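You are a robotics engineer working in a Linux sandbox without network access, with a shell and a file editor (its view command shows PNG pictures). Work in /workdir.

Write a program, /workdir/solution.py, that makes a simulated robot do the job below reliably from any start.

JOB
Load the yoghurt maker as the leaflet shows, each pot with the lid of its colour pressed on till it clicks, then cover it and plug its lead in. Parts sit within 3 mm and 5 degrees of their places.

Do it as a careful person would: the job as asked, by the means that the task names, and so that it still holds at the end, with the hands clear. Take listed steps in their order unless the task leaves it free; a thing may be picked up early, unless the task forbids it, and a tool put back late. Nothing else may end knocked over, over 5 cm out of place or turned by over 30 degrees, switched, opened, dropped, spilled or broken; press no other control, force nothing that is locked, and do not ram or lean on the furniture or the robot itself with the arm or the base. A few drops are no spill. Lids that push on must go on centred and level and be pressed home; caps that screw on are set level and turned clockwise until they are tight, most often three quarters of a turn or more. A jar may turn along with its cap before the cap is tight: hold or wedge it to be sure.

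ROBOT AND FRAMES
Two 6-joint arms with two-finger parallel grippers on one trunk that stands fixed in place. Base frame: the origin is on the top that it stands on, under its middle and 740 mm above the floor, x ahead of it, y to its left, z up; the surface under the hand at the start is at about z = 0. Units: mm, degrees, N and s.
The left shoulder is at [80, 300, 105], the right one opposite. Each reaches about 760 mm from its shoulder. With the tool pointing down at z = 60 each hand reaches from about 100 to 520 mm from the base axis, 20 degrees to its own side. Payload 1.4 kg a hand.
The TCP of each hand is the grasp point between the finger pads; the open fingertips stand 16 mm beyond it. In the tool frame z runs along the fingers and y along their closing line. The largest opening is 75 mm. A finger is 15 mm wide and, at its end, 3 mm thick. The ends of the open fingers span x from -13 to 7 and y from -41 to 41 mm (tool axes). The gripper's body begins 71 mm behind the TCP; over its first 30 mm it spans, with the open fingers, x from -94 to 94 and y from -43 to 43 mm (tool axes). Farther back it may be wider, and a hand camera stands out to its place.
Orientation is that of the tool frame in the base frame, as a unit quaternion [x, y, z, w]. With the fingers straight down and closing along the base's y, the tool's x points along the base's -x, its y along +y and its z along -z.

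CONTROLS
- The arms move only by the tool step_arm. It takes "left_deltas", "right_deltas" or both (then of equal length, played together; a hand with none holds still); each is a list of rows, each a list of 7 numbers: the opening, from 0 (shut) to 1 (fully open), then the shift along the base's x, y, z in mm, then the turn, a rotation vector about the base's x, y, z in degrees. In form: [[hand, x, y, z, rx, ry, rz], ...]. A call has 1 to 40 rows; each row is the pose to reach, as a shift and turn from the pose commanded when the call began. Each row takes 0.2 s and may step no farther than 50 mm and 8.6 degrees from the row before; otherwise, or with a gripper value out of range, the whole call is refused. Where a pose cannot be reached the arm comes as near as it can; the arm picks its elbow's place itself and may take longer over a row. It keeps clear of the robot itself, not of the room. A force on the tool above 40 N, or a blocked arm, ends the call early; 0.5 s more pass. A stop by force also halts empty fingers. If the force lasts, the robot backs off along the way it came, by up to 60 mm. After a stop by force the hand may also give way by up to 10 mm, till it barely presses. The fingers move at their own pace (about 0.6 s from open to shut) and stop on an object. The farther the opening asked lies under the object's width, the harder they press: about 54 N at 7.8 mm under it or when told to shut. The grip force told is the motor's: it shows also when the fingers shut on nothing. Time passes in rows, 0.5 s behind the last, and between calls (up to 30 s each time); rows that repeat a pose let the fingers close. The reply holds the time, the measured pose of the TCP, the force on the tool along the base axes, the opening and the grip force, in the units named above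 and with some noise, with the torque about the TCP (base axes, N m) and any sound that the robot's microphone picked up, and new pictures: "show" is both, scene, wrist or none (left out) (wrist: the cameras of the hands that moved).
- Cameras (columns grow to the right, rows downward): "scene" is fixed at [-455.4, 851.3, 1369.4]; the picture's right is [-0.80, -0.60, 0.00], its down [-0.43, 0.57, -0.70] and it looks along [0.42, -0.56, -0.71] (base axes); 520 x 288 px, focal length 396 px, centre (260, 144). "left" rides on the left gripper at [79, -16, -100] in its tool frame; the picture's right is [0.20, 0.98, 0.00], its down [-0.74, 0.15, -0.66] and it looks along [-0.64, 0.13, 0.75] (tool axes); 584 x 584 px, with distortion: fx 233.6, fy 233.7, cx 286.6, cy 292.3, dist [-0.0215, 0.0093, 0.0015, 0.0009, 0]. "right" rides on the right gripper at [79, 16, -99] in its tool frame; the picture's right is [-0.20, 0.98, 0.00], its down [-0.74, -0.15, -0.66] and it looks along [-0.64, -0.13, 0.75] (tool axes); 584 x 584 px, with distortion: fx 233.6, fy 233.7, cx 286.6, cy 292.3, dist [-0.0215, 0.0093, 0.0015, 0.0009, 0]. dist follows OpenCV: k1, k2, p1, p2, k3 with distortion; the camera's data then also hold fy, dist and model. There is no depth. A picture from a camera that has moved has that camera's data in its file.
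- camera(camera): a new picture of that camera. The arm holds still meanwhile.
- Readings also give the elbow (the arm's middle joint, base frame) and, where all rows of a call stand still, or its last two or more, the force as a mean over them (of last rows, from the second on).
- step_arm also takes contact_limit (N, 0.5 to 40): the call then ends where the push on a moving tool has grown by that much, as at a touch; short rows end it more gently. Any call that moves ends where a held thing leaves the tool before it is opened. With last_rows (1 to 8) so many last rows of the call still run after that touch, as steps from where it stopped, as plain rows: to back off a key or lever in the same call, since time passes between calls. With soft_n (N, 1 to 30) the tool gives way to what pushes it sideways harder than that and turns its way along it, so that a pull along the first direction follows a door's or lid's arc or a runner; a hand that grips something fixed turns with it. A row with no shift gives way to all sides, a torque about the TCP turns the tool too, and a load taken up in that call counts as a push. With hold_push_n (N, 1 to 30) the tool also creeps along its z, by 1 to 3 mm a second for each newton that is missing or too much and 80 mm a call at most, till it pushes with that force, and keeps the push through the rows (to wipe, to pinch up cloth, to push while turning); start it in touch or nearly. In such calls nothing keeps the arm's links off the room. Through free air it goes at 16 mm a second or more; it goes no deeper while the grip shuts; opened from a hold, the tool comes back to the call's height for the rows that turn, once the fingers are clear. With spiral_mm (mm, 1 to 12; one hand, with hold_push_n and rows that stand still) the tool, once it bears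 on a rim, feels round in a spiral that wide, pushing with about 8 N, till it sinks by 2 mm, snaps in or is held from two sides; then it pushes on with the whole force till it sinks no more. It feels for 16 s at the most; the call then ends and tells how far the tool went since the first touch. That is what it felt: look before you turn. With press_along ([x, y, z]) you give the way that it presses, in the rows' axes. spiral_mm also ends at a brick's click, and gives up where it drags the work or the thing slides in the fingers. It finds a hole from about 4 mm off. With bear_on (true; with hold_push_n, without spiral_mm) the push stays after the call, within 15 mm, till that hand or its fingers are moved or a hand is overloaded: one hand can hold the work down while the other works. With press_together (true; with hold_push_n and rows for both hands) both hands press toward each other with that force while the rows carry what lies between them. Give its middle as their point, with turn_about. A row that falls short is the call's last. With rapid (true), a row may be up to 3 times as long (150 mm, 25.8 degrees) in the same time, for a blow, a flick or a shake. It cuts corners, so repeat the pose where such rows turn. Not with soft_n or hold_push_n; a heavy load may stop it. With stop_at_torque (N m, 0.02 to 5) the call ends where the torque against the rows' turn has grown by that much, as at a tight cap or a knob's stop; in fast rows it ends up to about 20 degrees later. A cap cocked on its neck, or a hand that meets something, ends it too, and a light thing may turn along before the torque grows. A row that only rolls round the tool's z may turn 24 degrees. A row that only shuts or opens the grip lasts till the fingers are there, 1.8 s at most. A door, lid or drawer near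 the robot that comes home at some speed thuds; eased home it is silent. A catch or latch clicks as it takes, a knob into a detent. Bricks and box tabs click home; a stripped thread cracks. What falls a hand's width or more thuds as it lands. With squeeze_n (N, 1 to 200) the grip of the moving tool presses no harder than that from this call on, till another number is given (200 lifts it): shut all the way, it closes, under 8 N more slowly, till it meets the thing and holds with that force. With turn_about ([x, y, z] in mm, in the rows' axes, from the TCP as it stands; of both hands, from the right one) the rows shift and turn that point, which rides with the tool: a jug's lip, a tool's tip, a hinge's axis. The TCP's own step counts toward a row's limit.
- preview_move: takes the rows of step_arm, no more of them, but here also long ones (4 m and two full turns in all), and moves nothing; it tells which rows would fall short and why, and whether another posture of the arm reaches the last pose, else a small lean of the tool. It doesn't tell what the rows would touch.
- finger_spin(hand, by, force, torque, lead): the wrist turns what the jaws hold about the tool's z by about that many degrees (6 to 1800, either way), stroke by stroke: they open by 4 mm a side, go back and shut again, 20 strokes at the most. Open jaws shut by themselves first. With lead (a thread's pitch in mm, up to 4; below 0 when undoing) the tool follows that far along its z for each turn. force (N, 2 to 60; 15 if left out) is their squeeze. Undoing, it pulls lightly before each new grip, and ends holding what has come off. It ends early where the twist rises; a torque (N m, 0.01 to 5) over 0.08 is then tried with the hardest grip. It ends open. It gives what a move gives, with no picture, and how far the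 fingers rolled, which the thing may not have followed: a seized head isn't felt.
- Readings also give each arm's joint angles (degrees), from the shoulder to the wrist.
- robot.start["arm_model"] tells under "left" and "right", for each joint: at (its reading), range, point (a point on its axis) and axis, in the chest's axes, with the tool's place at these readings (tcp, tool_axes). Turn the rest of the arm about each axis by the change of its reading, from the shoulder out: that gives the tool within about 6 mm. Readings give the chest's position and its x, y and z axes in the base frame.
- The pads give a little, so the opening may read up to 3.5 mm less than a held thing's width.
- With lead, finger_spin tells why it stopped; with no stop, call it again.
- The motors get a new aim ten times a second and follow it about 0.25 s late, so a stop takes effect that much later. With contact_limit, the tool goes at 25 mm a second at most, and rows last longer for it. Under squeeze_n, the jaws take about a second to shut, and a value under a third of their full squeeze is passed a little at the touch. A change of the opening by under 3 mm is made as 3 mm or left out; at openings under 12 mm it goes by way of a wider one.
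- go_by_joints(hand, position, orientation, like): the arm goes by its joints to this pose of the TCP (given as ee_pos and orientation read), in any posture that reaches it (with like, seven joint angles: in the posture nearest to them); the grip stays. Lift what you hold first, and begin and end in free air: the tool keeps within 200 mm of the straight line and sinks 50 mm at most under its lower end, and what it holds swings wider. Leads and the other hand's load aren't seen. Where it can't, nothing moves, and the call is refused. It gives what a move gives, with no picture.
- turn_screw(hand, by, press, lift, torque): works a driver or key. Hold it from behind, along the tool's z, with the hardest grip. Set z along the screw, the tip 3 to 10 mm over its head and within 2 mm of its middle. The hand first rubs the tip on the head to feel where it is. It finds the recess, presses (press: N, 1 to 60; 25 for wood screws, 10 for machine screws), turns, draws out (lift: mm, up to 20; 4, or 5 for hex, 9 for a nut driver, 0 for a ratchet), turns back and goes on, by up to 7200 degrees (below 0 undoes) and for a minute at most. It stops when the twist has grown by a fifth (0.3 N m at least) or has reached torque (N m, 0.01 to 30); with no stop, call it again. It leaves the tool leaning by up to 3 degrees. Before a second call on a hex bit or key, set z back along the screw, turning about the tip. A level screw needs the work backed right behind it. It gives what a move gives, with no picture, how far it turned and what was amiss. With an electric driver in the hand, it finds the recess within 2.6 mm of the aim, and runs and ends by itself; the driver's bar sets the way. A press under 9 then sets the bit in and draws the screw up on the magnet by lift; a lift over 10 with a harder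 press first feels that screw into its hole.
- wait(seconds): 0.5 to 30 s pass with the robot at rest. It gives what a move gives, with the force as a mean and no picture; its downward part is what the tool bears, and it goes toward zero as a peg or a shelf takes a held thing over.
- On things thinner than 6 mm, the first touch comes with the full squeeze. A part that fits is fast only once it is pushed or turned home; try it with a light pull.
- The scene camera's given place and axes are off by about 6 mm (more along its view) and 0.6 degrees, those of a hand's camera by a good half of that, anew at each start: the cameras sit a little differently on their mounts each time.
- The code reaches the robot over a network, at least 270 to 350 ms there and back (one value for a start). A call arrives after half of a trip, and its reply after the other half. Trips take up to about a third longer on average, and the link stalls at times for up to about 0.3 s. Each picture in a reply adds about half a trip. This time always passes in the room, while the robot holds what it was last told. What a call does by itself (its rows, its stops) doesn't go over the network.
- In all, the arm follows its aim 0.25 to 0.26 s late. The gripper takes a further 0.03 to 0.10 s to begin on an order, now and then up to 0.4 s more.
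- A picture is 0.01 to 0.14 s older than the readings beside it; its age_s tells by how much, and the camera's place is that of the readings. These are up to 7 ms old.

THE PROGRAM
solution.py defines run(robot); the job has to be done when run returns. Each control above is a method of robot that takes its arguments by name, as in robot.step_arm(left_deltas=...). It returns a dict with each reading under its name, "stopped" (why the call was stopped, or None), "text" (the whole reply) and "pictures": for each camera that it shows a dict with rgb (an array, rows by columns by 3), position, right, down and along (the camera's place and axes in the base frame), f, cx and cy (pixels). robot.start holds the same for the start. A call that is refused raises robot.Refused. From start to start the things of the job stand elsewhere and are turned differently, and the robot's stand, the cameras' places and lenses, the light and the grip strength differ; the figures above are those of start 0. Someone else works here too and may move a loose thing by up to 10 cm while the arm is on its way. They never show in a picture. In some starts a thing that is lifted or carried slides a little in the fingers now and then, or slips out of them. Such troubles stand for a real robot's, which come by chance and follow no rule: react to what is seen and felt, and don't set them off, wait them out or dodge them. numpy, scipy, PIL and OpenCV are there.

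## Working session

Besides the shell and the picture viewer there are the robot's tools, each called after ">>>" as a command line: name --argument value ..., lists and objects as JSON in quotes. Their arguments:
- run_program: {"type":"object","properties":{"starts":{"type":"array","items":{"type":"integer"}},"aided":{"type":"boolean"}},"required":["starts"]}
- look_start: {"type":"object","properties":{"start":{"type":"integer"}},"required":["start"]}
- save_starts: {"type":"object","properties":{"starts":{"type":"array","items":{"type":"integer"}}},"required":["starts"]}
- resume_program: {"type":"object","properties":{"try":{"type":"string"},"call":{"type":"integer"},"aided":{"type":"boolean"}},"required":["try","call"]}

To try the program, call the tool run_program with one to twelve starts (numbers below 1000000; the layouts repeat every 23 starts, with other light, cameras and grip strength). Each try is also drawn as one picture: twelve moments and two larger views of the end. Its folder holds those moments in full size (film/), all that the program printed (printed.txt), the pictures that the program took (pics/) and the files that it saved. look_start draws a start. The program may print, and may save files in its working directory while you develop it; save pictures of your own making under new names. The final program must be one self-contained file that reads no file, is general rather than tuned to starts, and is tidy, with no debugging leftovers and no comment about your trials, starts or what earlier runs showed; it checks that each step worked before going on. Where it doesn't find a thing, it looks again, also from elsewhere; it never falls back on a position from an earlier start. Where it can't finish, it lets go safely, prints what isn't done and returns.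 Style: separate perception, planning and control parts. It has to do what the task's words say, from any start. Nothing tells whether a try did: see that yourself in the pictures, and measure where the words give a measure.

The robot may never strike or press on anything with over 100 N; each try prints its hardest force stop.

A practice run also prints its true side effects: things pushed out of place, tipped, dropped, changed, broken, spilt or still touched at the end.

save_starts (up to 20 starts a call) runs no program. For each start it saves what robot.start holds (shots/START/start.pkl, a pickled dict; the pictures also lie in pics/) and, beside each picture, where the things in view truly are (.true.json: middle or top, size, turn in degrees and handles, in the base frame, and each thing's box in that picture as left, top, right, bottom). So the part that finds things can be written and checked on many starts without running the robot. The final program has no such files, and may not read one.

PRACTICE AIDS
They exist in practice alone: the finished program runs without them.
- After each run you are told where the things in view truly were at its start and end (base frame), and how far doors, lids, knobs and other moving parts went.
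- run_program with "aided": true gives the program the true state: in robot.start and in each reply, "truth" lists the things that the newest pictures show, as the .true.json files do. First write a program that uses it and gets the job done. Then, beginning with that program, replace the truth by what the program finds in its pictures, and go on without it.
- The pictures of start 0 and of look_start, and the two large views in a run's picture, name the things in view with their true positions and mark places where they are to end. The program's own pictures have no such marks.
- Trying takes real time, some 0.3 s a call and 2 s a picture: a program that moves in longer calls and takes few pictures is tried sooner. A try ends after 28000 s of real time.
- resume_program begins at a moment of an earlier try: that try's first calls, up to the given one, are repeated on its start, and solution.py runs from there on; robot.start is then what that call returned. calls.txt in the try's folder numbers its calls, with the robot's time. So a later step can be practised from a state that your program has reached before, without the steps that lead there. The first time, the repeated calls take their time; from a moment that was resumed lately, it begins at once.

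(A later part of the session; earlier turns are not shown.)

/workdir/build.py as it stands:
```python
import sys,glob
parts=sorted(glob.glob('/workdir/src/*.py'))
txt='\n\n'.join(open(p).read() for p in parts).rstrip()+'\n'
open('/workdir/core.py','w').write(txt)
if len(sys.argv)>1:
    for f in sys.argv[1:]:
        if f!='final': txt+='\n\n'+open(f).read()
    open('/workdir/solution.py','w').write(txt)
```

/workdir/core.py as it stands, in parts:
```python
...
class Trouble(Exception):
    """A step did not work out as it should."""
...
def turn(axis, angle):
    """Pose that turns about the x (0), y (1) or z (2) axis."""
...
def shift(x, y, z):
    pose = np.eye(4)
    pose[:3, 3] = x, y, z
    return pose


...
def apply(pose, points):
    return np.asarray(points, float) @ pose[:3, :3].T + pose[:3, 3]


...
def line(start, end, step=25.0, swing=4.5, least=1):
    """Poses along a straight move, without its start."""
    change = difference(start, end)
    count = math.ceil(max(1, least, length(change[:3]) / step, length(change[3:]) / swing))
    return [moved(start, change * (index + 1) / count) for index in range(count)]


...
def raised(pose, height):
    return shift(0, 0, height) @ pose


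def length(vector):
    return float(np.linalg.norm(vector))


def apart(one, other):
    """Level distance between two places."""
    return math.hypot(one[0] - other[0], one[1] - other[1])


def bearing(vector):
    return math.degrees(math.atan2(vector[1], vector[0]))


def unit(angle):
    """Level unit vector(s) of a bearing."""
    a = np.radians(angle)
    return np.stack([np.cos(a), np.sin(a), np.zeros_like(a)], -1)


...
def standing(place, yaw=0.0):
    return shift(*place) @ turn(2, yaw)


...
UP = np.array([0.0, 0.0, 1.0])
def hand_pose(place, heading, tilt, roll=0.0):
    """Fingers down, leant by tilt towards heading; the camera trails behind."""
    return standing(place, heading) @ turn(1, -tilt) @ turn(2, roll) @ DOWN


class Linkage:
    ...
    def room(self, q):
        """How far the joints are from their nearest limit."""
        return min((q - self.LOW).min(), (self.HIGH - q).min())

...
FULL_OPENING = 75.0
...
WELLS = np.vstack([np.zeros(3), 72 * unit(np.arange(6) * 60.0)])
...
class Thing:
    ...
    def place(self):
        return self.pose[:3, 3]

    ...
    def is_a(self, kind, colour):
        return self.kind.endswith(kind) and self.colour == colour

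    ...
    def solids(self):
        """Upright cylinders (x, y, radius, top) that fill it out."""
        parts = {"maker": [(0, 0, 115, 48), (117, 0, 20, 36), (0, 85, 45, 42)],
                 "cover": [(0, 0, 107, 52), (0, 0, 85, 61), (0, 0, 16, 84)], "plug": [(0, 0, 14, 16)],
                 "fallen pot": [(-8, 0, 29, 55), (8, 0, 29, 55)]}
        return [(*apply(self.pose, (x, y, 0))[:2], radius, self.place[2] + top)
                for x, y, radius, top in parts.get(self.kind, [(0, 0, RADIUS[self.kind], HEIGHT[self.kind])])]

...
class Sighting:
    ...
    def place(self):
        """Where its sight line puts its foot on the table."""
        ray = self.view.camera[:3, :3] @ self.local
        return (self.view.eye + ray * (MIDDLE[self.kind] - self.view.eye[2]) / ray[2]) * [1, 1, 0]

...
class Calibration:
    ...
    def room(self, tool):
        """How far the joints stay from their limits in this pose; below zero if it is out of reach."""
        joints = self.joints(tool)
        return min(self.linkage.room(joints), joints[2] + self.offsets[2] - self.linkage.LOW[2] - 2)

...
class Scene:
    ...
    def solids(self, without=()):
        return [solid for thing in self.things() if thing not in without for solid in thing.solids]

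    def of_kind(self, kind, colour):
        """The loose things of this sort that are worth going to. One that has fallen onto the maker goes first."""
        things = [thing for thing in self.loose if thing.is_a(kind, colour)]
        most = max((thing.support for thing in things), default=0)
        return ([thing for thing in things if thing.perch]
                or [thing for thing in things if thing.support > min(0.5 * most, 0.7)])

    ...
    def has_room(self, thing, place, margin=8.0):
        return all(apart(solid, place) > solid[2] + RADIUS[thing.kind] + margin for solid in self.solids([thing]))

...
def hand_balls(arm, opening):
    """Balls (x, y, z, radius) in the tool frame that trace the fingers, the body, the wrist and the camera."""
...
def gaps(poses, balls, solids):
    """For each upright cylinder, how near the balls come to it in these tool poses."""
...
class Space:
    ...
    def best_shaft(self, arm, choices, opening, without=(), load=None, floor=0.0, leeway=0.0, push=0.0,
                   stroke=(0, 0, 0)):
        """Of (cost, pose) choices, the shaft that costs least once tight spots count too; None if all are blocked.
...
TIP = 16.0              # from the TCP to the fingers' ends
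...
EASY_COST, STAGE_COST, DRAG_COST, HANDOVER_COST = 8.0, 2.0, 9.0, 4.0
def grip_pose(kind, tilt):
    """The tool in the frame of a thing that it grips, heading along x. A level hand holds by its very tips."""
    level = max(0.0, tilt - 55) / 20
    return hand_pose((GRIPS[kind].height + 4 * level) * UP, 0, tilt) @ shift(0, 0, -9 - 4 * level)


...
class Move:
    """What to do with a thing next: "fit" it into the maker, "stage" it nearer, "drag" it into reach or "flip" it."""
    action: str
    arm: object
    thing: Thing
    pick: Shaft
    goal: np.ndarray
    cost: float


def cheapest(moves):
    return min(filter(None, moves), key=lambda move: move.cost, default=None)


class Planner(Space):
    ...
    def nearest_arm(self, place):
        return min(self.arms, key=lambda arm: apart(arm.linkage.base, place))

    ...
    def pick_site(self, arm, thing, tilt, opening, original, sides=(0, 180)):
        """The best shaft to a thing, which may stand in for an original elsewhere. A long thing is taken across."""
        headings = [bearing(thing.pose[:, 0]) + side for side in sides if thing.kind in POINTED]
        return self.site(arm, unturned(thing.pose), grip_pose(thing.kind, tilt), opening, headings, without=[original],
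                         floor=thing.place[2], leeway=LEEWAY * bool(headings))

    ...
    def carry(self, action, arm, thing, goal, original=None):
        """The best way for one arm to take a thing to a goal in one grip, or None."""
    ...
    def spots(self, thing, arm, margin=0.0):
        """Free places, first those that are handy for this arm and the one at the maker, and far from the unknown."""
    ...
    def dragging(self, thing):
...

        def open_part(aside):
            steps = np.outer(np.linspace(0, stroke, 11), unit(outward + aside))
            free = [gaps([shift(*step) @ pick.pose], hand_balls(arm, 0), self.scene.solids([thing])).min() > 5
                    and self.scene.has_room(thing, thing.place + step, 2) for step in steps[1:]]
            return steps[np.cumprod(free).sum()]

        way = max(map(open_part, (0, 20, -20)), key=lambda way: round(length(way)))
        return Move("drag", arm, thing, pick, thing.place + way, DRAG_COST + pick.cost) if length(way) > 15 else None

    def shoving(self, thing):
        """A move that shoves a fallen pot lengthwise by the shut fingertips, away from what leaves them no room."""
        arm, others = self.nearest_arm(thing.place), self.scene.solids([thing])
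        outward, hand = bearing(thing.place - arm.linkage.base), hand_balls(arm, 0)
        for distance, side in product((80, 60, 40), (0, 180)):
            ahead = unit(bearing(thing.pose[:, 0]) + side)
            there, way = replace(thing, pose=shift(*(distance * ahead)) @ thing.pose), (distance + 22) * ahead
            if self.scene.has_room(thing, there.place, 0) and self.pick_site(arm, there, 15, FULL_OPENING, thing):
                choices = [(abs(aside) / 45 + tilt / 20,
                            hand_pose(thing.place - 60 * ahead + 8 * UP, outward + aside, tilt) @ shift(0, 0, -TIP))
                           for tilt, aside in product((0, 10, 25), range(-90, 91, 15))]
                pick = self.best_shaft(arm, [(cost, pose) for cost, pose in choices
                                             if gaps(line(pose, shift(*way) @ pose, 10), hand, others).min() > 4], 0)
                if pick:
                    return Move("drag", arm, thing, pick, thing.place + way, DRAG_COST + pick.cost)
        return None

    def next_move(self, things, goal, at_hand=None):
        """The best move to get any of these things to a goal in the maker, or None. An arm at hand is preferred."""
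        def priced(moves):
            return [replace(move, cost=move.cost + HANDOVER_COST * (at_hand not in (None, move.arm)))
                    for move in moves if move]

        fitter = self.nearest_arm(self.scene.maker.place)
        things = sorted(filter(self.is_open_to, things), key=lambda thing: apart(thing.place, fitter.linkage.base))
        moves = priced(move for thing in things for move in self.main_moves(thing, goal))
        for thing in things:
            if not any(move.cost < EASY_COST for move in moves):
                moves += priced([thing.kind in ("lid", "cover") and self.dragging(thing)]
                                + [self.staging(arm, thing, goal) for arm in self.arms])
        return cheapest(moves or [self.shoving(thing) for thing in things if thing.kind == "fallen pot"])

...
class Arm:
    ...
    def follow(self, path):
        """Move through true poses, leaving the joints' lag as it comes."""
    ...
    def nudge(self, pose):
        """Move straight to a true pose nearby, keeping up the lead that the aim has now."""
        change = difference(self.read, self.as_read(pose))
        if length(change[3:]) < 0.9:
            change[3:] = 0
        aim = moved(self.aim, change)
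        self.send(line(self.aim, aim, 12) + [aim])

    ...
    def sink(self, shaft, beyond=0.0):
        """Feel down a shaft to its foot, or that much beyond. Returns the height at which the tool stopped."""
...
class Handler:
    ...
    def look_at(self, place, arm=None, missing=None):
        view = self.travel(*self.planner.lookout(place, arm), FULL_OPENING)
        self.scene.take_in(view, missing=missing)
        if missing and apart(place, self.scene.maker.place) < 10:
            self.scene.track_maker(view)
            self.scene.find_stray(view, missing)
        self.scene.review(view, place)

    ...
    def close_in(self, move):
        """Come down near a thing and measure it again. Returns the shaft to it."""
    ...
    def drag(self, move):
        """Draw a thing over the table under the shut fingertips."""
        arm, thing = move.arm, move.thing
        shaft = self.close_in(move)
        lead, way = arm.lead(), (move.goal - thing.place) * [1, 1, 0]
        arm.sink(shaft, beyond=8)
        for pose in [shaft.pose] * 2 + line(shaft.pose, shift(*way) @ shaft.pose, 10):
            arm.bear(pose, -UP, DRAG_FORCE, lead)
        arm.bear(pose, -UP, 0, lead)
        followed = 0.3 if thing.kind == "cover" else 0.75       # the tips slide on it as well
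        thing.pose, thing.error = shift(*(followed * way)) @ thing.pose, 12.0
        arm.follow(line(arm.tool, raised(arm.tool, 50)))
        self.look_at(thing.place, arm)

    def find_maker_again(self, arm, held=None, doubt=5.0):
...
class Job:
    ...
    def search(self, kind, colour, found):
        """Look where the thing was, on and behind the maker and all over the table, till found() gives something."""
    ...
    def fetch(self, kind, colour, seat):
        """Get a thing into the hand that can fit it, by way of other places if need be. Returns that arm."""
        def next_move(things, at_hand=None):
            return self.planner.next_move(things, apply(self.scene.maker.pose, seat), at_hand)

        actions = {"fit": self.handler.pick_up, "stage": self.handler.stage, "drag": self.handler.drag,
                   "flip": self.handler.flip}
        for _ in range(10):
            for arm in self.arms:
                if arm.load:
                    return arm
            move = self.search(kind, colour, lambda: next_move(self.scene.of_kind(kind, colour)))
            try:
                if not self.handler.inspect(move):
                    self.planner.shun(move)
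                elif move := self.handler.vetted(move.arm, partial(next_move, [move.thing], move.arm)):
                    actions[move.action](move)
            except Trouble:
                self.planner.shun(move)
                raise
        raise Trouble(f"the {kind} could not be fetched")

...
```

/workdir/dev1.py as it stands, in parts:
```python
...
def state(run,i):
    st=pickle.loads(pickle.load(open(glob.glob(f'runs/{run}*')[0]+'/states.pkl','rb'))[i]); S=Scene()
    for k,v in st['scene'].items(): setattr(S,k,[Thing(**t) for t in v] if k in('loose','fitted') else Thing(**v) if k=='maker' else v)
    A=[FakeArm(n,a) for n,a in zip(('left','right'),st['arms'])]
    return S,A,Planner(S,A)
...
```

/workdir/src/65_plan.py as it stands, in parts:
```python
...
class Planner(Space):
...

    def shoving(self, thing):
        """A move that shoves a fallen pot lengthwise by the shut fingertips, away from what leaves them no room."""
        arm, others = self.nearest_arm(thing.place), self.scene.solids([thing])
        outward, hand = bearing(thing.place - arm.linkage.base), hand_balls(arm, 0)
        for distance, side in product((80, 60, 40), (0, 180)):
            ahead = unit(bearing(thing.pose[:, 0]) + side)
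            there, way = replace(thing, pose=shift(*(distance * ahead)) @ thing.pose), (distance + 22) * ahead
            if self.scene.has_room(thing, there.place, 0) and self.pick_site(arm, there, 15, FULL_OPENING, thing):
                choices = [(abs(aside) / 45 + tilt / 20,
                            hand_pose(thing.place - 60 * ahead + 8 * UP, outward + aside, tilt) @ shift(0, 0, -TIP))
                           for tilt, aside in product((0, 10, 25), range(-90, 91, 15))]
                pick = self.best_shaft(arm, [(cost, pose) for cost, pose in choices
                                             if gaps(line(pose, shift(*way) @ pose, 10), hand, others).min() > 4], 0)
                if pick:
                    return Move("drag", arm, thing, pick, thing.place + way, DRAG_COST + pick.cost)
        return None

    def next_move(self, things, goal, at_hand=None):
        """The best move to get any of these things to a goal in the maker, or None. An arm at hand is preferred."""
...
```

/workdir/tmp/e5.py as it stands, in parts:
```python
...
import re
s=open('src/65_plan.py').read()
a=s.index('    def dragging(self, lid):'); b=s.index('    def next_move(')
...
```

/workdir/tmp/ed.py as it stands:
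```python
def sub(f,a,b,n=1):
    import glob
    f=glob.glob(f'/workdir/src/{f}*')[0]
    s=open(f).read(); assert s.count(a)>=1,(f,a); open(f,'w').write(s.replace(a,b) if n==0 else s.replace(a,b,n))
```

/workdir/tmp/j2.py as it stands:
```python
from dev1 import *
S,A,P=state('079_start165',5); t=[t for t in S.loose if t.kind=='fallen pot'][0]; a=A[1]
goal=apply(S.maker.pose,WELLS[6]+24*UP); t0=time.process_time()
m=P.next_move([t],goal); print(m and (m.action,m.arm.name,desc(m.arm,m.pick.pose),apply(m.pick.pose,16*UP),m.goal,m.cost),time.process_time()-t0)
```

```bash
cd /workdir && cat src/70_control.py
```

```text
# =============================================================================
# Control: moving soft arms precisely
# =============================================================================

def read_pose(reply, name):
    pose = shift(*reply[name + "_ee_pos"])
    pose[:3, :3] = Rotation.from_quat(reply[name + "_orientation"]).as_matrix()
    return pose


def stated_mount(reply, name):
    picture = reply["pictures"][name]
    camera = shift(*picture["position"])
    axes = np.transpose([picture["right"], picture["down"], picture["along"]])
    camera[:3, :3] = Rotation.from_matrix(axes).as_matrix()
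    return inverse(read_pose(reply, name)) @ camera


class Arm:
    """One arm. It is told true poses, and corrects what its soft joints leave over."""
    ROW_SHIFT, ROW_TURN, ROW_ELBOW, CALL_ROWS = 46.0, 8.0, 8.0, 40
    TOUCH, BLOCKED = 5.0, 14.0

    def __init__(self, robot, name):
        self.robot, self.name = robot, name
        self.linkage = Linkage(name)
        self.calibration = Calibration(self.linkage)
        self.calibration.mount = stated_mount(robot.start, name)
        self.note(robot.start)
        self.aim, self.asked_opening = self.read, FULL_OPENING
        self.load = None        # the held thing, posed in the tool frame
        self.snapped = False    # whether a snap was heard since this was last reset
        self.held_off = False   # whether the robot cut the last move short to keep clear of itself

    def note(self, reply):
        self.reply, self.read = reply, read_pose(reply, self.name)
        self.joints = self.linkage.joints(self.read)
        self.opening = reply[self.name + "_grip_width"]
        self.force = np.array(reply[self.name + "_ft_force"])

    @property
    def tool(self):
        return self.calibration.tool(self.joints)

    def view(self):
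        """What the hand camera shows once the arm has stopped swinging."""
        for _ in range(0 if self.name in self.reply.get("pictures", {}) else 4):
            before = self.joints
            self.send([self.aim], look=True)
            if abs(self.joints - before).max() < 0.4:
                break
        return View(self.reply["pictures"][self.name], self.calibration.mount, self.tool, self.opening)

    def as_read(self, pose):
        return self.linkage.forward(self.calibration.joints(pose))

    def deltas(self, start, aims, opening):
        return {self.name + "_deltas": [[opening / FULL_OPENING, *map(float, difference(start, aim))] for aim in aims]}

    def may_follow(self, path, opening):
        """Whether the robot would find the arm clear of itself all along a path of true poses."""
        reply = self.robot.preview_move(**self.deltas(self.aim, map(self.as_read, path), opening))
        return "would meet" not in reply["text"]

    def send(self, aims, look=False):
        """Play aims as rows; slowly with the cover, which swings easily."""
        poses, pace = [self.aim], 0.4 if self.load and self.load.kind == "cover" else 1.0
        for aim in aims:
            bend = abs(self.linkage.joints(aim)[2] - self.linkage.joints(poses[-1])[2])
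            poses += line(poses[-1], aim, pace * self.ROW_SHIFT, pace * self.ROW_TURN, bend / (pace * self.ROW_ELBOW))
        for first in range(1, len(poses), self.CALL_ROWS):
            part = poses[first:first + self.CALL_ROWS]
            self.note(self.robot.step_arm(**self.deltas(poses[first - 1], part, self.asked_opening),
                                          show="wrist" if look else "none"))
            text, stopped = self.reply["text"], self.reply["stopped"]
            self.snapped |= bool(re.search(r"heard.*(snap|click)", text))
            self.held_off = "would meet" in text
            fell_short = re.search(rf"out of reach[^(]*\b{len(part)}\b", text)
            self.aim = self.read if stopped else part[-1]
            if stopped:
                raise Trouble(f"the {self.name} arm was stopped")
            if self.held_off or fell_short:     # the motors' aim has stopped short too; the force tells where
                self.aim = self.linkage.forward(self.joints + self.linkage.give(self.joints, -self.force))
            if self.held_off:
                return

    def follow(self, path):
        """Move through true poses, leaving the joints' lag as it comes."""
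        aims = [self.as_read(pose) for pose in path]
        for _ in range(4):
            self.send(aims + aims[-1:])
            miss = difference(self.read, aims[-1])
            if length(miss[:3]) < 24 and length(miss[3:]) < 6:
                return
            nearest = int(np.argmin([length(difference(self.read, aim)[:3]) for aim in aims]))
            self.aim, aims = self.read, aims[nearest + 2:] or aims[-1:]
        raise Trouble(f"the {self.name} hand does not get to where it should")

    def nudge(self, pose):
        """Move straight to a true pose nearby, keeping up the lead that the aim has now."""
        change = difference(self.read, self.as_read(pose))
        if length(change[3:]) < 0.9:
            change[3:] = 0
        aim = moved(self.aim, change)
        self.send(line(self.aim, aim, 12) + [aim])

    def settle(self, pose, within=0.7, rise=4.0, tries=5):
        """Nudge the tool until the readings put it straight over or under the pose."""
        for _ in range(tries):
            miss = difference(self.tool, pose)
            if length(miss[:2]) < within and abs(miss[2]) < rise and length(miss[3:]) < 1.3:
                return
            self.nudge(raised(pose, -miss[2]) if abs(miss[2]) < rise else pose)
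            if self.force[2] > self.BLOCKED + 6:
                raise Trouble(f"the {self.name} hand met something")

    def sink(self, shaft, beyond=0.0):
        """Feel down a shaft to its foot, or that much beyond. Returns the height at which the tool stopped."""
        for _ in range(40):
            height = self.tool[2, 3] - shaft.pose[2, 3]
            if height < 0.8 - beyond or self.force[2] > (self.TOUCH if height < 6 else self.BLOCKED):
                break
            self.nudge(shaft.at(max(height - np.clip(height / 2, 2.5, 6), -beyond)))
            if self.held_off:
                break
        return self.tool[2, 3] - shaft.pose[2, 3]

    def lead(self):
        """How far the motors' aim is ahead of the joints."""
        return self.linkage.joints(self.aim) - self.joints

    def short_of(self, goal, way):
        return float((goal[:3, 3] - self.tool[:3, 3]) @ way)

    def bear(self, goal, way, force, lead):
        """Push along a way with a force beyond that of the given lead, keeping in line with the goal."""
        joints = self.calibration.joints(shift(*(-self.short_of(goal, way) * way)) @ goal)
        aim = self.linkage.forward(joints + lead + self.linkage.give(joints, force * way))
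        self.send(line(self.aim, aim, 6) + [aim] * 2)

    def set_opening(self, opening):
        self.asked_opening = opening
        self.send([self.aim] * 3)

    def set_squeeze(self, force):
        rows = self.deltas(self.aim, [self.aim] * 5, self.asked_opening)
        self.note(self.robot.step_arm(**rows, squeeze_n=force, show="none"))

    def holds(self, kind):
        return self.asked_opening == 0 and abs(self.opening - GRIPS[kind].width) < 4
```

```bash
cd /workdir && PYTHONPATH=tmp python3 - <<'E'
from ed import sub
sub('65','''hand_pose(thing.place - 60 * ahead + 8 * UP, outward''','''hand_pose(thing.place - 60 * ahead + 15 * UP, outward''')
sub('65','''                    return Move("drag", arm, thing, pick, thing.place + way, DRAG_COST + pick.cost)
        return None

    def next_move''','''                    return Move("shove", arm, thing, pick, thing.place + way, DRAG_COST + pick.cost)
        return None

    def clearing(self, thing):
        """A move that takes away a pot which leaves the hand no room at a fallen one."""
        arm = self.nearest_arm(thing.place)
        near = [other for other in self.scene.loose if other.kind == "pot" and apart(other.place, thing.place) < 170]
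        moves = (self.carry("stage", arm, other, spot)
                 for other in near if self.pick_site(arm, thing, 15, FULL_OPENING, other)
                 for spot in self.spots(other, arm) if apart(spot, thing.place) > 190)
        return next(filter(None, moves), None)

    def next_move''')
sub('65','''        return cheapest(moves or [self.shoving(thing) for thing in things if thing.kind == "fallen pot"])''',
'''        fallen = [thing for thing in things if thing.kind == "fallen pot"]
        return cheapest(moves or [self.clearing(thing) or self.shoving(thing) for thing in fallen])''')
sub('65','''    """What to do with a thing next: "fit" it into the maker, "stage" it nearer, "drag" it into reach or "flip" it."""''',
'''    """What to do with a thing next: "fit" it into the maker, or first "stage", "drag", "shove" or "flip" it."""''')
sub('75','''        followed = 0.3 if thing.kind == "cover" else 0.75       # the tips slide on it as well
        thing.pose, thing.error = shift(*(followed * way)) @ thing.pose, 12.0
        arm.follow(line(arm.tool, raised(arm.tool, 50)))
        self.look_at(thing.place, arm)
''','''        self.leave_pushed(arm, thing, way * (0.3 if thing.kind == "cover" else 0.75))      # the tips slide on it too

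    def shove(self, move):
        """Push a thing along before the shut fingertips."""
        arm, thing = move.arm, move.thing
        shaft, way = self.close_in(move), (move.goal - thing.place) * [1, 1, 0]
        if arm.sink(shaft) > 6:
            raise Trouble(f"the fingers met something behind the {thing.name}")
        for pose in line(shaft.pose, shift(*way) @ shaft.pose, 15):
            if length(arm.force) < 20:
                arm.nudge(pose)
        arm.nudge(shift(*(-8 * unit(bearing(way)))) @ arm.tool)
        self.leave_pushed(arm, thing, 0.75 * way)

    def leave_pushed(self, arm, thing, way):
        """Rise from a thing that has been moved about that far, and see where it has got to."""
        thing.pose, thing.error = shift(*way) @ thing.pose, 12.0
        arm.follow(line(arm.tool, raised(arm.tool, 50)))
        self.look_at(thing.place, arm)
''')
sub('80','''        def next_move(things, at_hand=None):
            return self.planner.next_move(things, apply(self.scene.maker.pose, seat), at_hand)

        actions = {"fit": self.handler.pick_up, "stage": self.handler.stage, "drag": self.handler.drag,
                   "flip": self.handler.flip}''','''        def next_move(chosen=None, at_hand=None):
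            things = self.scene.of_kind(kind, colour)
            things = [chosen] if chosen and chosen.is_a(kind, colour) else things
            return self.planner.next_move(things, apply(self.scene.maker.pose, seat), at_hand)

        actions = {"fit": self.handler.pick_up, "stage": self.handler.stage, "drag": self.handler.drag,
                   "shove": self.handler.shove, "flip": self.handler.flip}''')
sub('80','''self.search(kind, colour, lambda: next_move(self.scene.of_kind(kind, colour)))''','''self.search(kind, colour, next_move)''')
sub('80','''partial(next_move, [move.thing], move.arm)''','''partial(next_move, move.thing, move.arm)''')
E
grep -n "def is_a" -A5 src/*.py; ./mk 079_start165 5 6; ./py tmp/j2.py
cat > tmp/j5.py <<'E'
from dev1 import *
S,A,P=state('079_start165',5); t=[t for t in S.loose if t.kind=='fallen pot'][0]; arm=A[1]
R0=t.pose.copy()
goal=apply(S.maker.pose,WELLS[6]+24*UP)
for p,yaw in product(((409.3,-437.6,0),(413,-440,0)),(-73,-60,-45)):
  t.pose=shift(*p)@turn(2,yaw+7.85)@shift(*-R0[:3,3])@R0
  m=P.next_move([t],goal); print(p,yaw,m and (m.action,m.thing.name,m.thing.place,m.goal,m.cost))
E
./py tmp/j5.py
```

```text
src/40_shapes.py:42:    def is_a(self, kind, colour):
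src/40_shapes.py-43-        return self.kind.endswith(kind) and self.colour == colour
src/40_shapes.py-44-
src/40_shapes.py-45-    @property
src/40_shapes.py-46-    def blocker(self):
src/40_shapes.py-47-        """The cylinder that it hides things behind."""
--
src/75_handle.py:54:    def is_allowed(self, move):
src/75_handle.py-55-        try:
src/75_handle.py-56-            path = self.planner.route(move.arm, move.pick.top, move.pick.opening)[::-3][:30][::-1]
src/75_handle.py-57-        except Trouble:
src/75_handle.py-58-            return False
src/75_handle.py-59-        return move.arm.may_follow(path + [raised(move.pick.pose, -3)], move.pick.opening)
196 485s STEP 5 load_pot ('purple', 6) cpu112
('shove', 'right', 't10/-41', array([ 279.93, -440.19,   14.71]), array([ 420.6 , -459.59,   -0.29]), np.float64(11.003445078322091)) 1.657102533
(409.3, -437.6, 0) -73 ('stage', 'purple fallen pot', array([ 409.3, -437.6,    0. ]), array([ 345., -525.,    0.]), np.float64(8.511128307334143))
(409.3, -437.6, 0) -60 ('stage', 'purple fallen pot', array([ 409.3, -437.6,    0. ]), array([ 345., -525.,    0.]), np.float64(5.259194250686109))
(409.3, -437.6, 0) -45 ('stage', 'purple fallen pot', array([ 409.3, -437.6,    0. ]), array([ 345., -525.,    0.]), np.float64(3.4572935397136524))
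(413, -440, 0) -73 ('stage', 'yellow pot', array([ 470.38, -470.5 ,    0.  ]), array([ 240., -570.,    0.]), np.float64(0.1674210036673215))
(413, -440, 0) -60 ('stage', 'purple fallen pot', array([ 413., -440.,    0.]), array([ 345., -525.,    0.]), np.float64(5.336327786799522))
(413, -440, 0) -45 ('stage', 'purple fallen pot', array([ 413., -440.,    0.]), array([ 345., -525.,    0.]), np.float64(3.6710294860936514))
```

>>> resume_program --try "079_start165" --call 196 --aided true

```text
start 165: the program ran to its end; ended at 1225 s after 166 calls; force stops 0; side effects: none; picture: runs/081_start165/film.png
truly, at the start (base frame, mm): yoghurt maker middle [352.0, -292.0, 26.0], turned -90.0 degrees; plain yoghurt pot middle [170.0, -315.0, 32.0], turned 54.0 degrees; damson yoghurt pot middle [165.0, -687.0, 32.0], turned 104.0 degrees; quince yoghurt pot middle [252.0, -481.0, 32.0], turned -87.0 degrees; damson yoghurt pot middle [509.0, -620.0, 32.0], turned -8.0 degrees; quince yoghurt pot middle [137.0, -503.0, 32.0], turned 89.0 degrees; damson yoghurt pot middle [555.0, -540.0, 32.0], turned -72.0 degrees; quince yoghurt pot middle [471.0, -469.0, 32.0], turned -76.0 degrees; clear cover middle [556.0, 63.0, 42.0], turned -94.0 degrees; white pot lid middle [355.0, 71.0, 8.0], turned -74.0 degrees; purple pot lid middle [168.0, -33.0, 8.0], turned 158.0 degrees; purple pot lid middle [149.0, -127.0, 8.0], turned -153.0 degrees; yellow pot lid middle [361.0, -688.0, 8.0], turned 153.0 degrees; purple pot lid middle [328.0, 227.0, 8.0], turned -125.0 degrees; yellow pot lid middle [142.0, 118.0, 8.0], turned -148.0 degrees; lead plug middle [277.0, -120.0, 8.0], turned 90.0 degrees
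truly, at the end (base frame, mm): yoghurt maker middle [353.0, -292.0, 26.0], turned -90.0 degrees; plain yoghurt pot middle [354.0, -300.0, 56.0], turned 40.0 degrees; damson yoghurt pot middle [292.0, -264.0, 56.0], turned 174.0 degrees; quince yoghurt pot middle [252.0, -481.0, 32.0], turned -87.0 degrees; damson yoghurt pot middle [354.0, -372.0, 56.0], turned 29.0 degrees; quince yoghurt pot middle [137.0, -503.0, 32.0], turned 89.0 degrees; damson yoghurt pot middle [405.0, -438.0, 27.0], turned -77.0 degrees; quince yoghurt pot middle [471.0, -469.0, 32.0], turned -76.0 degrees; clear cover middle [556.0, 63.0, 42.0], turned -94.0 degrees; white pot lid middle [355.0, 71.0, 8.0], turned -74.0 degrees; purple pot lid middle [168.0, -33.0, 8.0], turned 158.0 degrees; yellow pot lid middle [274.0, -55.0, 8.0], turned -116.0 degrees; yellow pot lid middle [361.0, -688.0, 8.0], turned 153.0 degrees; purple pot lid middle [328.0, 227.0, 8.0], turned -125.0 degrees; yellow pot lid middle [142.0, 118.0, 8.0], turned -148.0 degrees; lead plug middle [277.0, -120.0, 8.0], turned 90.0 degrees
247 load_pot ('purple', 6) no purple pot is to be found within reach
275 load_pot ('purple', 6) no purple pot is to be found within reach
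303 load_pot ('purple', 6) no purple pot is to be found within reach
331 load_pot ('purple', 6) no purple pot is to be found within reach
359 load_pot ('purple', 6) no purple pot is to be found within reach
Could not put a purple pot in well 6: no purple pot is to be found within reach.
Not done: put a purple pot in well 6.
calls 362 time 1224.6 cpu 313
```

```bash
cd /workdir && W=220 ./trc 081_start165 196 250 | head -60
```

```text
196 0s STEP 5 load_pot ('purple', 6) cpu0
196 0s plan 1 shove right purple fallen pot [ 339.4 -448.4   -0.3] t10/-41 [ 420.6 -459.6   -0.3] 11.0
198 492s  confirm purple fallen pot True [ 338.9 -451.2   -0.2] 0.84/64 ([ 346., -447.,    0.]), 90)
198 492s plan 1 shove right purple fallen pot [ 338.9 -451.2   -0.2] t10/-41 [ 420.  -463.4   -0.2] 10.87
201 498s  drift 0.88
201 498s  confirm purple fallen pot True [ 339.8 -450.5    0.1] 0.87/60 ([ 346., -447.,    0.]), 90)
211 512s  sink -1.1 off [-0.7  1.1] F [ 0.7 -0.9  0.5]
219 523s lookout [ 399.9 -460.2    0.1]
222 529s  confirm purple fallen pot True [ 399.2 -438.5   -0.2] 0.86/61 ([ 405., -438.,    0.]), 90)
222 529s plan 1
222 529s lookout [ 399.2 -438.5   -0.2]
224 534s  confirm purple fallen pot True [ 399.2 -438.6   -0.3] 0.88/61 ([ 405., -438.,    0.]), 90)
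224 534s plan 1
224 534s lookout [ 351.  -300.     2.4]
226 543s  maker True [ 348.3 -301.1    1.6] 89.94 0.73/276 n2 ([ 357.2, -301.5,    0. ]), 90.0)
226 543s plan 1
226 543s lookout [ 441.  -300.     2.4]
228 556s plan 1
228 556s lookout [ 320. -300.    0.]
230 564s plan 1
230 564s lookout [ 243.8 -116.2    0. ]
232 574s  confirm plug True [ 271.4 -118.6   -2.8] 0.98/45 None
232 574s plan 1
232 574s lookout [399.4  39.4   0. ]
234 583s  drift 0.67
234 583s plan 1
234 583s lookout [ 243.8 -483.8    0. ]
236 596s  confirm yellow pot True [ 246.2 -484.2    0.8] 0.84/62 ([ 252., -481.,    0.]), 0)
236 596s plan 1
236 596s lookout [ 399.4 -639.4    0. ]
238 605s plan 1
238 605s lookout [320. 300.   0.]
241 619s plan 1
241 619s lookout [243.8 483.8   0. ]
243 628s plan 1
243 628s lookout [243.8 116.2   0. ]
245 637s plan 1
245 637s lookout [399.4 -39.4   0. ]
247 646s  drift 0.6
247 646s plan 1
247 646s TROUBLE load_pot no purple pot is to be found within reach
249 654s plan 1
249 654s lookout [ 399.2 -438.6   -0.3]
```

```bash
cd /workdir && cat > tmp/j6.py <<'E'
from dev1 import *
S,A,P=state('079_start165',5); t=[t for t in S.loose if t.kind=='fallen pot'][0]; arm=A[1]
R0=t.pose.copy()
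goal=apply(S.maker.pose,WELLS[6]+24*UP)
t.pose=shift(399.2,-438.5,0)@turn(2,-77+7.85)@shift(*-R0[:3,3])@R0
others=S.solids([t]); outward=bearing(t.place-arm.linkage.base); hand=hand_balls(arm,0)
for d, side in product((80, 60, 40), (0,90, 180,270)):
    ahead = unit(bearing(t.pose[:, 0]) + side)
    there = replace(t, pose=shift(*(d * ahead)) @ t.pose); way=(d+22)*ahead
    poses = [(abs(aside) / 45 + tilt / 20,
                          hand_pose(t.place - 60 * ahead + 15 * UP, outward + aside, tilt) @ shift(0, 0, -TIP))
                         for tilt, aside in product((0, 10, 25), range(-90, 91, 15))]
    ok=[(c,p) for c,p in poses if gaps(line(p, shift(*way) @ p, 10), hand, others).min()>4]
    print(d, side, there.place.round(), S.has_room(t, there.place,0), bool(P.pick_site(arm,there,15,75,t)), len(ok), bool(P.best_shaft(arm,ok,0)))
for along in (0,8,16,22):
  for tilt in (0,10,15,20,25):
    pose=standing(t.place+along*unit(-77),-77)@grip_pose('fallen pot',tilt)
    gg=gaps([pose],hand_balls(arm,64),others); print(along,tilt,gg.min().round(1),np.round(others[gg.argmin()]), np.sort(gg)[1].round(1))
for o in S.loose:
    if o.kind=='pot': print(o.name,o.place,[bool(P.pick_site(arm,t,tl,op,o)) for tl in (0,5,10,15,20) for op in (75,64)])
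E
./py tmp/j6.py
```

```text
80 0 [ 417. -516.    0.] True False 0 False
80 90 [ 477. -421.    0.] False True 7 True
80 180 [ 381. -361.    0.] False False 0 False
80 270 [ 321. -456.    0.] True True 6 True
60 0 [ 413. -497.    0.] False False 0 False
60 90 [ 458. -425.    0.] False True 13 True
60 180 [ 386. -380.    0.] False False 0 False
60 270 [ 341. -452.    0.] False True 7 True
40 0 [ 408. -477.    0.] False False 0 False
40 90 [ 438. -430.    0.] False False 16 True
40 180 [ 390. -400.    0.] False False 17 True
40 270 [ 360. -447.    0.] False True 9 True
0 0 -4.0 [ 470. -471.   27.   64.] 22.8
0 10 2.1 [ 470. -471.   27.   64.] 18.3
0 15 4.8 [ 470. -471.   27.   64.] 11.5
0 20 0.8 [ 351. -300.   27.   90.] 7.8
0 25 -8.3 [ 351. -300.   27.   90.] 6.4
8 0 -4.0 [ 470. -471.   27.   64.] 30.8
8 10 -0.7 [ 470. -471.   27.   64.] 21.5
8 15 0.7 [ 470. -471.   27.   64.] 15.7
8 20 2.4 [ 470. -471.   27.   64.] 5.1
8 25 -3.6 [ 351. -300.   27.   90.] 4.4
16 0 -4.1 [ 470. -471.   27.   64.] 34.2
16 10 -3.6 [ 470. -471.   27.   64.] 20.1
16 15 -2.9 [ 470. -471.   27.   64.] 14.4
16 20 -1.8 [ 470. -471.   27.   64.] 10.3
16 25 -0.4 [ 470. -471.   27.   64.] 2.0
22 0 -4.0 [ 470. -471.   27.   64.] 34.8
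22 10 -4.1 [ 470. -471.   27.   64.] 19.6
22 15 -4.1 [ 470. -471.   27.   64.] 13.1
22 20 -2.9 [ 470. -471.   27.   64.] 8.7
22 25 -1.2 [ 470. -471.   27.   64.] 6.6
yellow pot [ 246.85 -483.63    0.  ] [False, False, False, False, False, True, True, True, False, False]
yellow pot [ 131.21 -506.55    0.  ] [False, False, False, False, False, True, True, True, False, False]
yellow pot [ 470.38 -470.5     0.  ] [True, True, True, True, True, True, True, True, False, False]
```

```bash
cd /workdir && cat exp/dev.py | head -80; grep -n "def state" -A16 dev1.py; ls runs/081_start165
```

```text
import pickle,sys,os,copy,traceback,time as _time
np.set_printoptions(precision=1,suppress=True,linewidth=200)
RESUME=None
class Rec:
    def __init__(s,r,n=0): s.r=r; s.start=r.start; s.Refused=r.Refused; s.n=n; s.t=0; s.now=r.start.get('truth') or []; s.log=[]
    def __getattr__(s,n):
        def f(**k):
            o=getattr(s.r,n)(**k); s.n+=1; s.t=o.get('time_s',s.t); s.now=o.get('truth') or s.now
            x=[l for l in o['text'].split('\n') if not l.startswith(('left_','right_','time_s','chest','stops so far','every row')) and 'joints allow a turn' not in l]
            if x and x!=['taken']: T('!',' | '.join(x)[:230])
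            s.log.append((s.n,{a:b for a,b in o.items() if a not in('pictures','text')})); return o
        return f
REC=None; TR=[]; VIEWS=[]; JOB=None
def T(*a): TR.append(f'{REC.n} {REC.t:.0f}s '+' '.join(str(round(x,2)) if isinstance(x,float) else str(x) for x in a))
def tru(kind,near):
    nm={'pot':'yoghurt pot','fallen pot':'yoghurt pot','lid':'lid','cover':'cover','plug':'plug','maker':'maker'}[kind]
    c=[t for t in REC.now if t['name'].endswith(nm)]
    if not c: return None
    t=min(c,key=lambda t:length(np.array(t['centre'])-near)); P=np.array(t['centre'],float)
    if kind=='maker': return apply(standing(P*[1,1,0],t['yaw']+180),[-9.5,-4.2,0]),wrap(t['yaw']+180)
    return P-[0,0,HEIGHT[kind]/2],t['tilt']
def wrapm(cls,name,after):
    old=getattr(cls,name)
    def f(self,*a,**k):
        r=old(self,*a,**k); after(self,r,*a,**k); return r
    setattr(cls,name,f)
FITS=[]
_fe=fit_edges
def fit_edges(*a,**k):
    f=_fe(*a,**k); FITS.append(f); del FITS[:-400]; return f
fs=lambda n=1:' '.join(f'{f.share:.2f}/{f.count}' for f in FITS[-n:])
def dsc(a,p): return f"t{lean(p@DOWN):.0f}/{wrap(bearing(np.cross(p[:3,1],UP))-bearing(p[:3,3]-a.linkage.base)):.0f}"
def onview(a,v):
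    if len(REC.log)>1 and a.name+'_ee_pos' in REC.log[-2][1]:
        d=length(np.subtract(REC.log[-1][1][a.name+'_ee_pos'],REC.log[-2][1][a.name+'_ee_pos']))
        if d>.5 and (not VIEWS or VIEWS[-1]['n']!=REC.n): T(' drift',d)
    S=JOB.scene; VIEWS.append(dict(n=REC.n,arm=a.name,pic={k:x for k,x in v.picture.items() if k!='rgb'},mount=v.mount,tool=v.tool,opening=v.opening,load=copy.deepcopy(a.load),maker=copy.deepcopy(S.maker),fitted=copy.deepcopy(S.fitted),loose=copy.deepcopy(S.loose),truth=REC.now,by=sys._getframe(3).f_code.co_name))
wrapm(Arm,'view',onview)
wrapm(Scene,'confirm',lambda s,r,v,t,d:T(' confirm',t.name,r,t.place,fs(),tru(t.kind,t.place)))
_tm=Scene.track_maker
def tm(s,*a):
    del FITS[:]; r=_tm(s,*a); f=max(FITS,key=lambda f:f.count*f.share); T(' maker',r,s.maker.place,bearing(s.maker.pose[:,0]),f'{f.share:.2f}/{f.count} n{len(FITS)}',tru('maker',s.maker.place)); return r
Scene.track_maker=tm
wrapm(Scene,'track_socket',lambda s,r,*a:T(' socket',r,apply(s.maker.pose,[133,0,0]),fs(2)))
wrapm(Scene,'admit',lambda s,r,v,p:T(' admit',r,fs(),FITS[-1].pose[:3,3]-s.on_maker(p).place,tru(p.kind,s.on_maker(p).place)))
_ml=measure_load
def measure_load(v,l):
    del FITS[:]; _ml(v,l); FITS[1:]=[best_fit(FITS[1:] or FITS)] if FITS else []
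def onload(s,r,a):
    G=inverse(a.load.pose); T(' load',apply(G,[0,0,9]),'pitch',lean(G@DOWN),'lean',lean(r[1].pose),r[1].place,fs(2),'w',a.opening,tru(a.load.kind,r[1].place))
wrapm(Handler,'check_load',onload)
wrapm(Arm,'sink',lambda a,r,sh,**k:T(' sink',float(r),'off',difference(sh.pose,a.tool)[:2],'F',a.force))
wrapm(Arm,"bear",lambda a,r,g,w,F,l,j=False:T('  bear',F,difference(g,a.tool),a.force,a.snapped))
wrapm(Planner,"next_move",lambda s,m,t,g,h=None:T('plan',len(t),*((m.action,m.arm.name,m.thing.name,m.thing.place,dsc(m.arm,m.pick.pose),m.goal,float(m.cost)) if m else ())))
wrapm(Planner,'maker_turn',lambda s,r,p,**k:T('turn',r,p.place,bearing(p.pose[:,0])))
wrapm(Planner,'lookout',lambda s,r,p,a=None:T('lookout',p))
wrapm(Job,'survey',lambda s,r:T('survey',s.scene.maker.place,[a.calibration.offsets for a in s.arms],' '.join(f'{t.colour[0]}{t.kind[:2]}{t.support:.1f}@{t.place[0]:.0f},{t.place[1]:.0f}' for t in s.scene.loose)))
def onq(s,r,action,*a):
    if r: T('TROUBLE',action.__name__,r); print(REC.n,action.__name__,a if action.__name__!='park' else '',str(r)[:100] if isinstance(r,Trouble) else ''.join(traceback.format_exception(r))[-700:])
wrapm(Job,'quietly',onq)
_att=Job.attempt; STATES={}
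def att(self,action,args):
    i=[(s[1].__name__,s[2]) for s in _steps(self)].index((action.__name__,args)); T('STEP',i,action.__name__,args,f'cpu{_time.process_time():.0f}')
    STATES[i]=pickle.dumps(dict(n=REC.n,scene={k:([vars(t) for t in v] if k in('loose','fitted') else vars(v) if k=='maker' and v else v) for k,v in vars(self.scene).items()},arms=[(a.calibration.offsets,a.calibration.mount,a.aim,a.asked_opening) for a in self.arms]))
    return _att(self,action,args)
Job.attempt=att; _steps=Job.steps
def run(robot):
    global REC,JOB
    REC=Rec(robot)
    if RESUME:
        st=pickle.loads(pickle.load(open(f'/workdir/runs/{RESUME[0]}/states.pkl','rb'))[RESUME[1]]); REC.n=st['n']
        REC.start=dict(robot.start,pictures={h:dict(position=[0,0,0],right=[1,0,0],down=[0,1,0],along=[0,0,1]) for h in('left','right')})
    JOB=Job(REC)
    if RESUME:
        for k,v in st['scene'].items(): setattr(JOB.scene,k,[Thing(**t) for t in v] if k in('loose','fitted') else Thing(**v) if k=='maker' else v)
        for a,(o,m,aim,op) in zip(JOB.arms,st['arms']): a.calibration.adopt(o); a.calibration.mount=m; a.aim=aim; a.asked_opening=op; a.reply=dict(a.reply,pictures={})
        JOB.scene.maker.error=3.0
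        Job.steps=lambda s:_steps(s)[RESUME[1]:RESUME[2]]
    try: JOB.run()
    except Exception: print(traceback.format_exc()[-900:])
73:def state(run,i):
74-    st=pickle.loads(pickle.load(open(glob.glob(f'runs/{run}*')[0]+'/states.pkl','rb'))[i]); S=Scene()
75-    for k,v in st['scene'].items(): setattr(S,k,[Thing(**t) for t in v] if k in('loose','fitted') else Thing(**v) if k=='maker' else v)
76-    A=[FakeArm(n,a) for n,a in zip(('left','right'),st['arms'])]
77-    return S,A,Planner(S,A)
78-def desc(a,p): return f"t{lean(p@DOWN):.0f}/{wrap(bearing(np.cross(p[:3,1],UP))-bearing(p[:3,3]-a.linkage.base)):.0f}"
calls.txt
film
film.png
pics
printed.txt
solution.py
states.pkl
trace.txt
views.pkl
```

```bash
cd /workdir && cat > tmp/j7.py <<'E'
from dev1 import *
import core, __main__
S,A,P=state('079_start165',5); arm=A[1]
class U(pickle.Unpickler):
    def find_class(s,m,n):
        return getattr(core,n) if n=='Thing' else super().find_class(m,n)
V=U(open('runs/081_start165/views.pkl','rb')).load()
v=[v for v in V if v['n']>=224][0]
T=lambda t: Thing(**t) if isinstance(t,dict) else t
S.loose=[T(t) for t in v['loose']]; S.maker=T(v['maker']); S.fitted=[T(t) for t in v['fitted']]
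for t in S.loose: print(t.name,t.place.round(),round(t.support,1))
t=[t for t in S.loose if t.kind=='fallen pot'][0]
print(bearing(t.pose[:,0]), t.pose.round(2))
goal=apply(S.maker.pose,WELLS[6]+24*UP)
m=P.next_move([t],goal); print(m and (m.action,m.thing.name,m.thing.place,m.goal,m.cost))
for o in S.loose:
    if o.kind=='pot': print(o.name,o.place,[bool(P.pick_site(arm,t,tl,op,o)) for tl in (0,5,10,15,20) for op in (75,64)])
others=S.solids([t])
for side in (0,180):
  for tilt in (0,10,15,20,25):
    pose=standing(t.place,bearing(t.pose[:,0])+side)@grip_pose('fallen pot',tilt)
    gg=gaps([pose],hand_balls(arm,64),others); print(side,tilt,gg.min().round(1),np.round(others[gg.argmin()]), np.sort(gg)[1].round(1),arm.calibration.room(pose))
E
./py tmp/j7.py
```

```text
Traceback (most recent call last):
  File "/workdir/tmp/j7.py", line 8, in <module>
    v=[v for v in V if v['n']>=224][0]
                       ~^^^^^
TypeError: list indices must be integers or slices, not str
```

```bash
cd /workdir && sed -n 80,100p exp/dev.py; grep -n "def rviews" -A18 dev1.py
```

```text
    except Exception: print(traceback.format_exc()[-900:])
    finally:
        open('trace.txt','w').write('\n'.join(TR)+'\n'); pickle.dump(STATES,open('states.pkl','wb'))
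        pickle.dump(([{k:(vars(x) if isinstance(x,Thing) else [vars(t) for t in x] if k in('loose','fitted') else x) for k,x in v.items()} for v in VIEWS],REC.log),open('views.pkl','wb'))
        print('calls',REC.n,'time',REC.t,'cpu',round(_time.process_time()))
46:def rviews(run,keep=lambda x:True):
47-    """views recorded by exp/dev.py"""
48-    d=glob.glob(f'runs/{run}*')[0]; V,log=pickle.load(open(d+'/views.pkl','rb')); out={}; off=0
49-    F=sorted(glob.glob(d+'/pics/*.png')); F=[f for f in F if not os.path.basename(f).startswith('000')]
50-    keys=list(dict.fromkeys((x['n'],x['arm']) for x in V)); byn={(int(os.path.basename(f).split('_')[0]),os.path.basename(f).split('_')[1][:-4]):f for f in F}
51-    if not all(k in byn for k in keys):
52-        ks=sorted(byn); idx={}
53-        for k in keys:
54-            x=[x for x in V if (x['n'],x['arm'])==k][0]
55-            idx[k]=min((q for q in ks if q[1]==k[1]),key=lambda q:length(np.subtract(json.load(open(byn[q][:-4]+'.json'))['position'],x['pic']['position'])))
56-        byn={k:byn[q] for k,q in idx.items()}
57-    for x in V:
58-        k=(x['n'],x['arm'])
59-        if x['n'] in out: out[x['n']].bys.append(x['by']); continue
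60-        if not keep(x): continue
61-        v=View(dict(x['pic'],rgb=cv2.imread(byn[k])[...,::-1].copy()),x['mount'],x['tool'],x['opening']); v.n=x['n']; v.bys=[x['by']]; v.truth=x['truth']; v.arm=x['arm']
62-        S=Scene(); S.maker=x['maker'] and Thing(**x['maker']); S.fitted=[Thing(**t) for t in x['fitted']]; S.loose=[Thing(**t) for t in x['loose']]; v.scene=S; v.load=x['load'] and Thing(**x['load']); out[v.n]=v
63-    return out
64-def judged(v,shape,pose):
```

```bash
cd /workdir && sed -i "s/.load()$/.load()[0]/" tmp/j7.py && ./py tmp/j7.py
```

```text
purple lid [321. 228.   0.] 3.7
white lid [348.  77.   0.] 4.3
cover [553.  69.   0.] 3.0
yellow pot [ 247. -482.    0.] 7.2
yellow lid [136. 119.   0.] 2.7
yellow lid [269. -54.   0.] 5.1
purple lid [162. -32.   0.] 3.1
purple lid [ 144. -124.    0.] 3.2
plug [ 271. -119.   -2.] 6.5
yellow pot [ 131. -507.    0.] 3.1
yellow pot [ 470. -471.    0.] 3.9
yellow lid [ 358. -694.    0.] 5.3
purple fallen pot [ 399. -439.   -0.] 4.8
12.50903941907347 [[   0.98   -0.22    0.    399.18]
 [   0.22    0.98   -0.   -438.54]
 [  -0.      0.      1.     -0.2 ]
 [   0.      0.      0.      1.  ]]
None
yellow pot [ 246.9  -482.46    0.  ] [False, False, False, False, False, False, False, False, False, False]
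yellow pot [ 131.21 -506.55    0.  ] [False, False, False, False, False, False, False, False, False, False]
yellow pot [ 470.38 -470.5     0.  ] [False, False, False, False, False, False, False, False, False, False]
0 0 -6.4 [ 351. -300.  115.   50.] -2.2 25.530603000953924
0 10 -6.6 [ 351. -300.  115.   50.] -1.5 37.00007285228814
0 15 -6.7 [ 351. -300.  115.   50.] -3.2 42.64698109145809
0 20 -6.7 [ 351. -300.  115.   50.] -3.9 48.28894187120584
0 25 -6.8 [ 351. -300.  115.   50.] -3.7 53.97259642842442
180 0 -6.6 [ 351. -300.  115.   50.] -2.3 -24.688052414999675
180 10 -5.8 [ 351. -300.  115.   50.] -0.9 -28.264315571227996
180 15 -5.8 [ 351. -300.  115.   50.] 1.1 -30.204423045341485
180 20 -5.7 [ 351. -300.  115.   50.] 3.2 -32.22707256864231
180 25 -5.7 [ 351. -300.  115.   50.] 4.9 -34.31976255298795
```

```bash
cd /workdir && PYTHONPATH=tmp python3 - <<'E'
from ed import sub
import re
s=open('src/65_plan.py').read()
a=s.index('    def shoving'); b=s.index('    def clearing')
s=s[:a]+'''    def shoving(self, thing):
        """A move that rolls a fallen pot away from what leaves the fingers no room, by the shut tips on its back."""
        arm, others = self.nearest_arm(thing.place), self.scene.solids([thing])
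        outward, hand = bearing(thing.place - arm.linkage.base), hand_balls(arm, 0)
        for distance, side in product((50, 35, 25), (90, -90)):
            ahead = unit(bearing(thing.pose[:, 0]) + side)
            there, way = replace(thing, pose=shift(*(distance * ahead)) @ thing.pose), (distance + 5) * ahead
            if self.scene.has_room(thing, there.place, -8) and self.pick_site(arm, there, 15, FULL_OPENING, thing):
                tips = thing.place - 14 * ahead + 46 * UP
                choices = [(abs(aside) / 45 + tilt / 20, hand_pose(tips, outward + aside, tilt) @ shift(0, 0, -TIP))
                           for tilt, aside in product((0, 10, 20), range(-90, 91, 10))]
                clear = [(cost, pose) for cost, pose in choices
                         if gaps(line(pose, shift(*way) @ pose, 10), hand, others).min() > 3]
                if pick := self.best_shaft(arm, clear, 0, without=[thing]):
                    return Move("shove", arm, thing, pick, thing.place + way, DRAG_COST + pick.cost)
        return None

'''+s[b:]
open('src/65_plan.py','w').write(s)
sub('75','''        if arm.sink(shaft) > 6:
            raise Trouble(f"the fingers met something behind the {thing.name}")
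''','''        arm.sink(shaft)
''')
sub('75','''        arm.nudge(shift(*(-8 * unit(bearing(way)))) @ arm.tool)
        self.leave_pushed(arm, thing, 0.75 * way)''','''        self.leave_pushed(arm, thing, way)''')
E
./mk 079_start165 5 6; ./py tmp/j2.py;  ./py tmp/j7.py | sed -n 19p
```

```text
196 485s STEP 5 load_pot ('purple', 6) cpu112
('shove', 'right', 't0/-2', array([ 341.28, -434.52,   45.71]), array([ 331.85, -502.87,   -0.29]), np.float64(9.0)) 1.919967589
yellow pot [ 246.9  -482.46    0.  ] [False, False, False, False, False, False, False, False, False, False]
```

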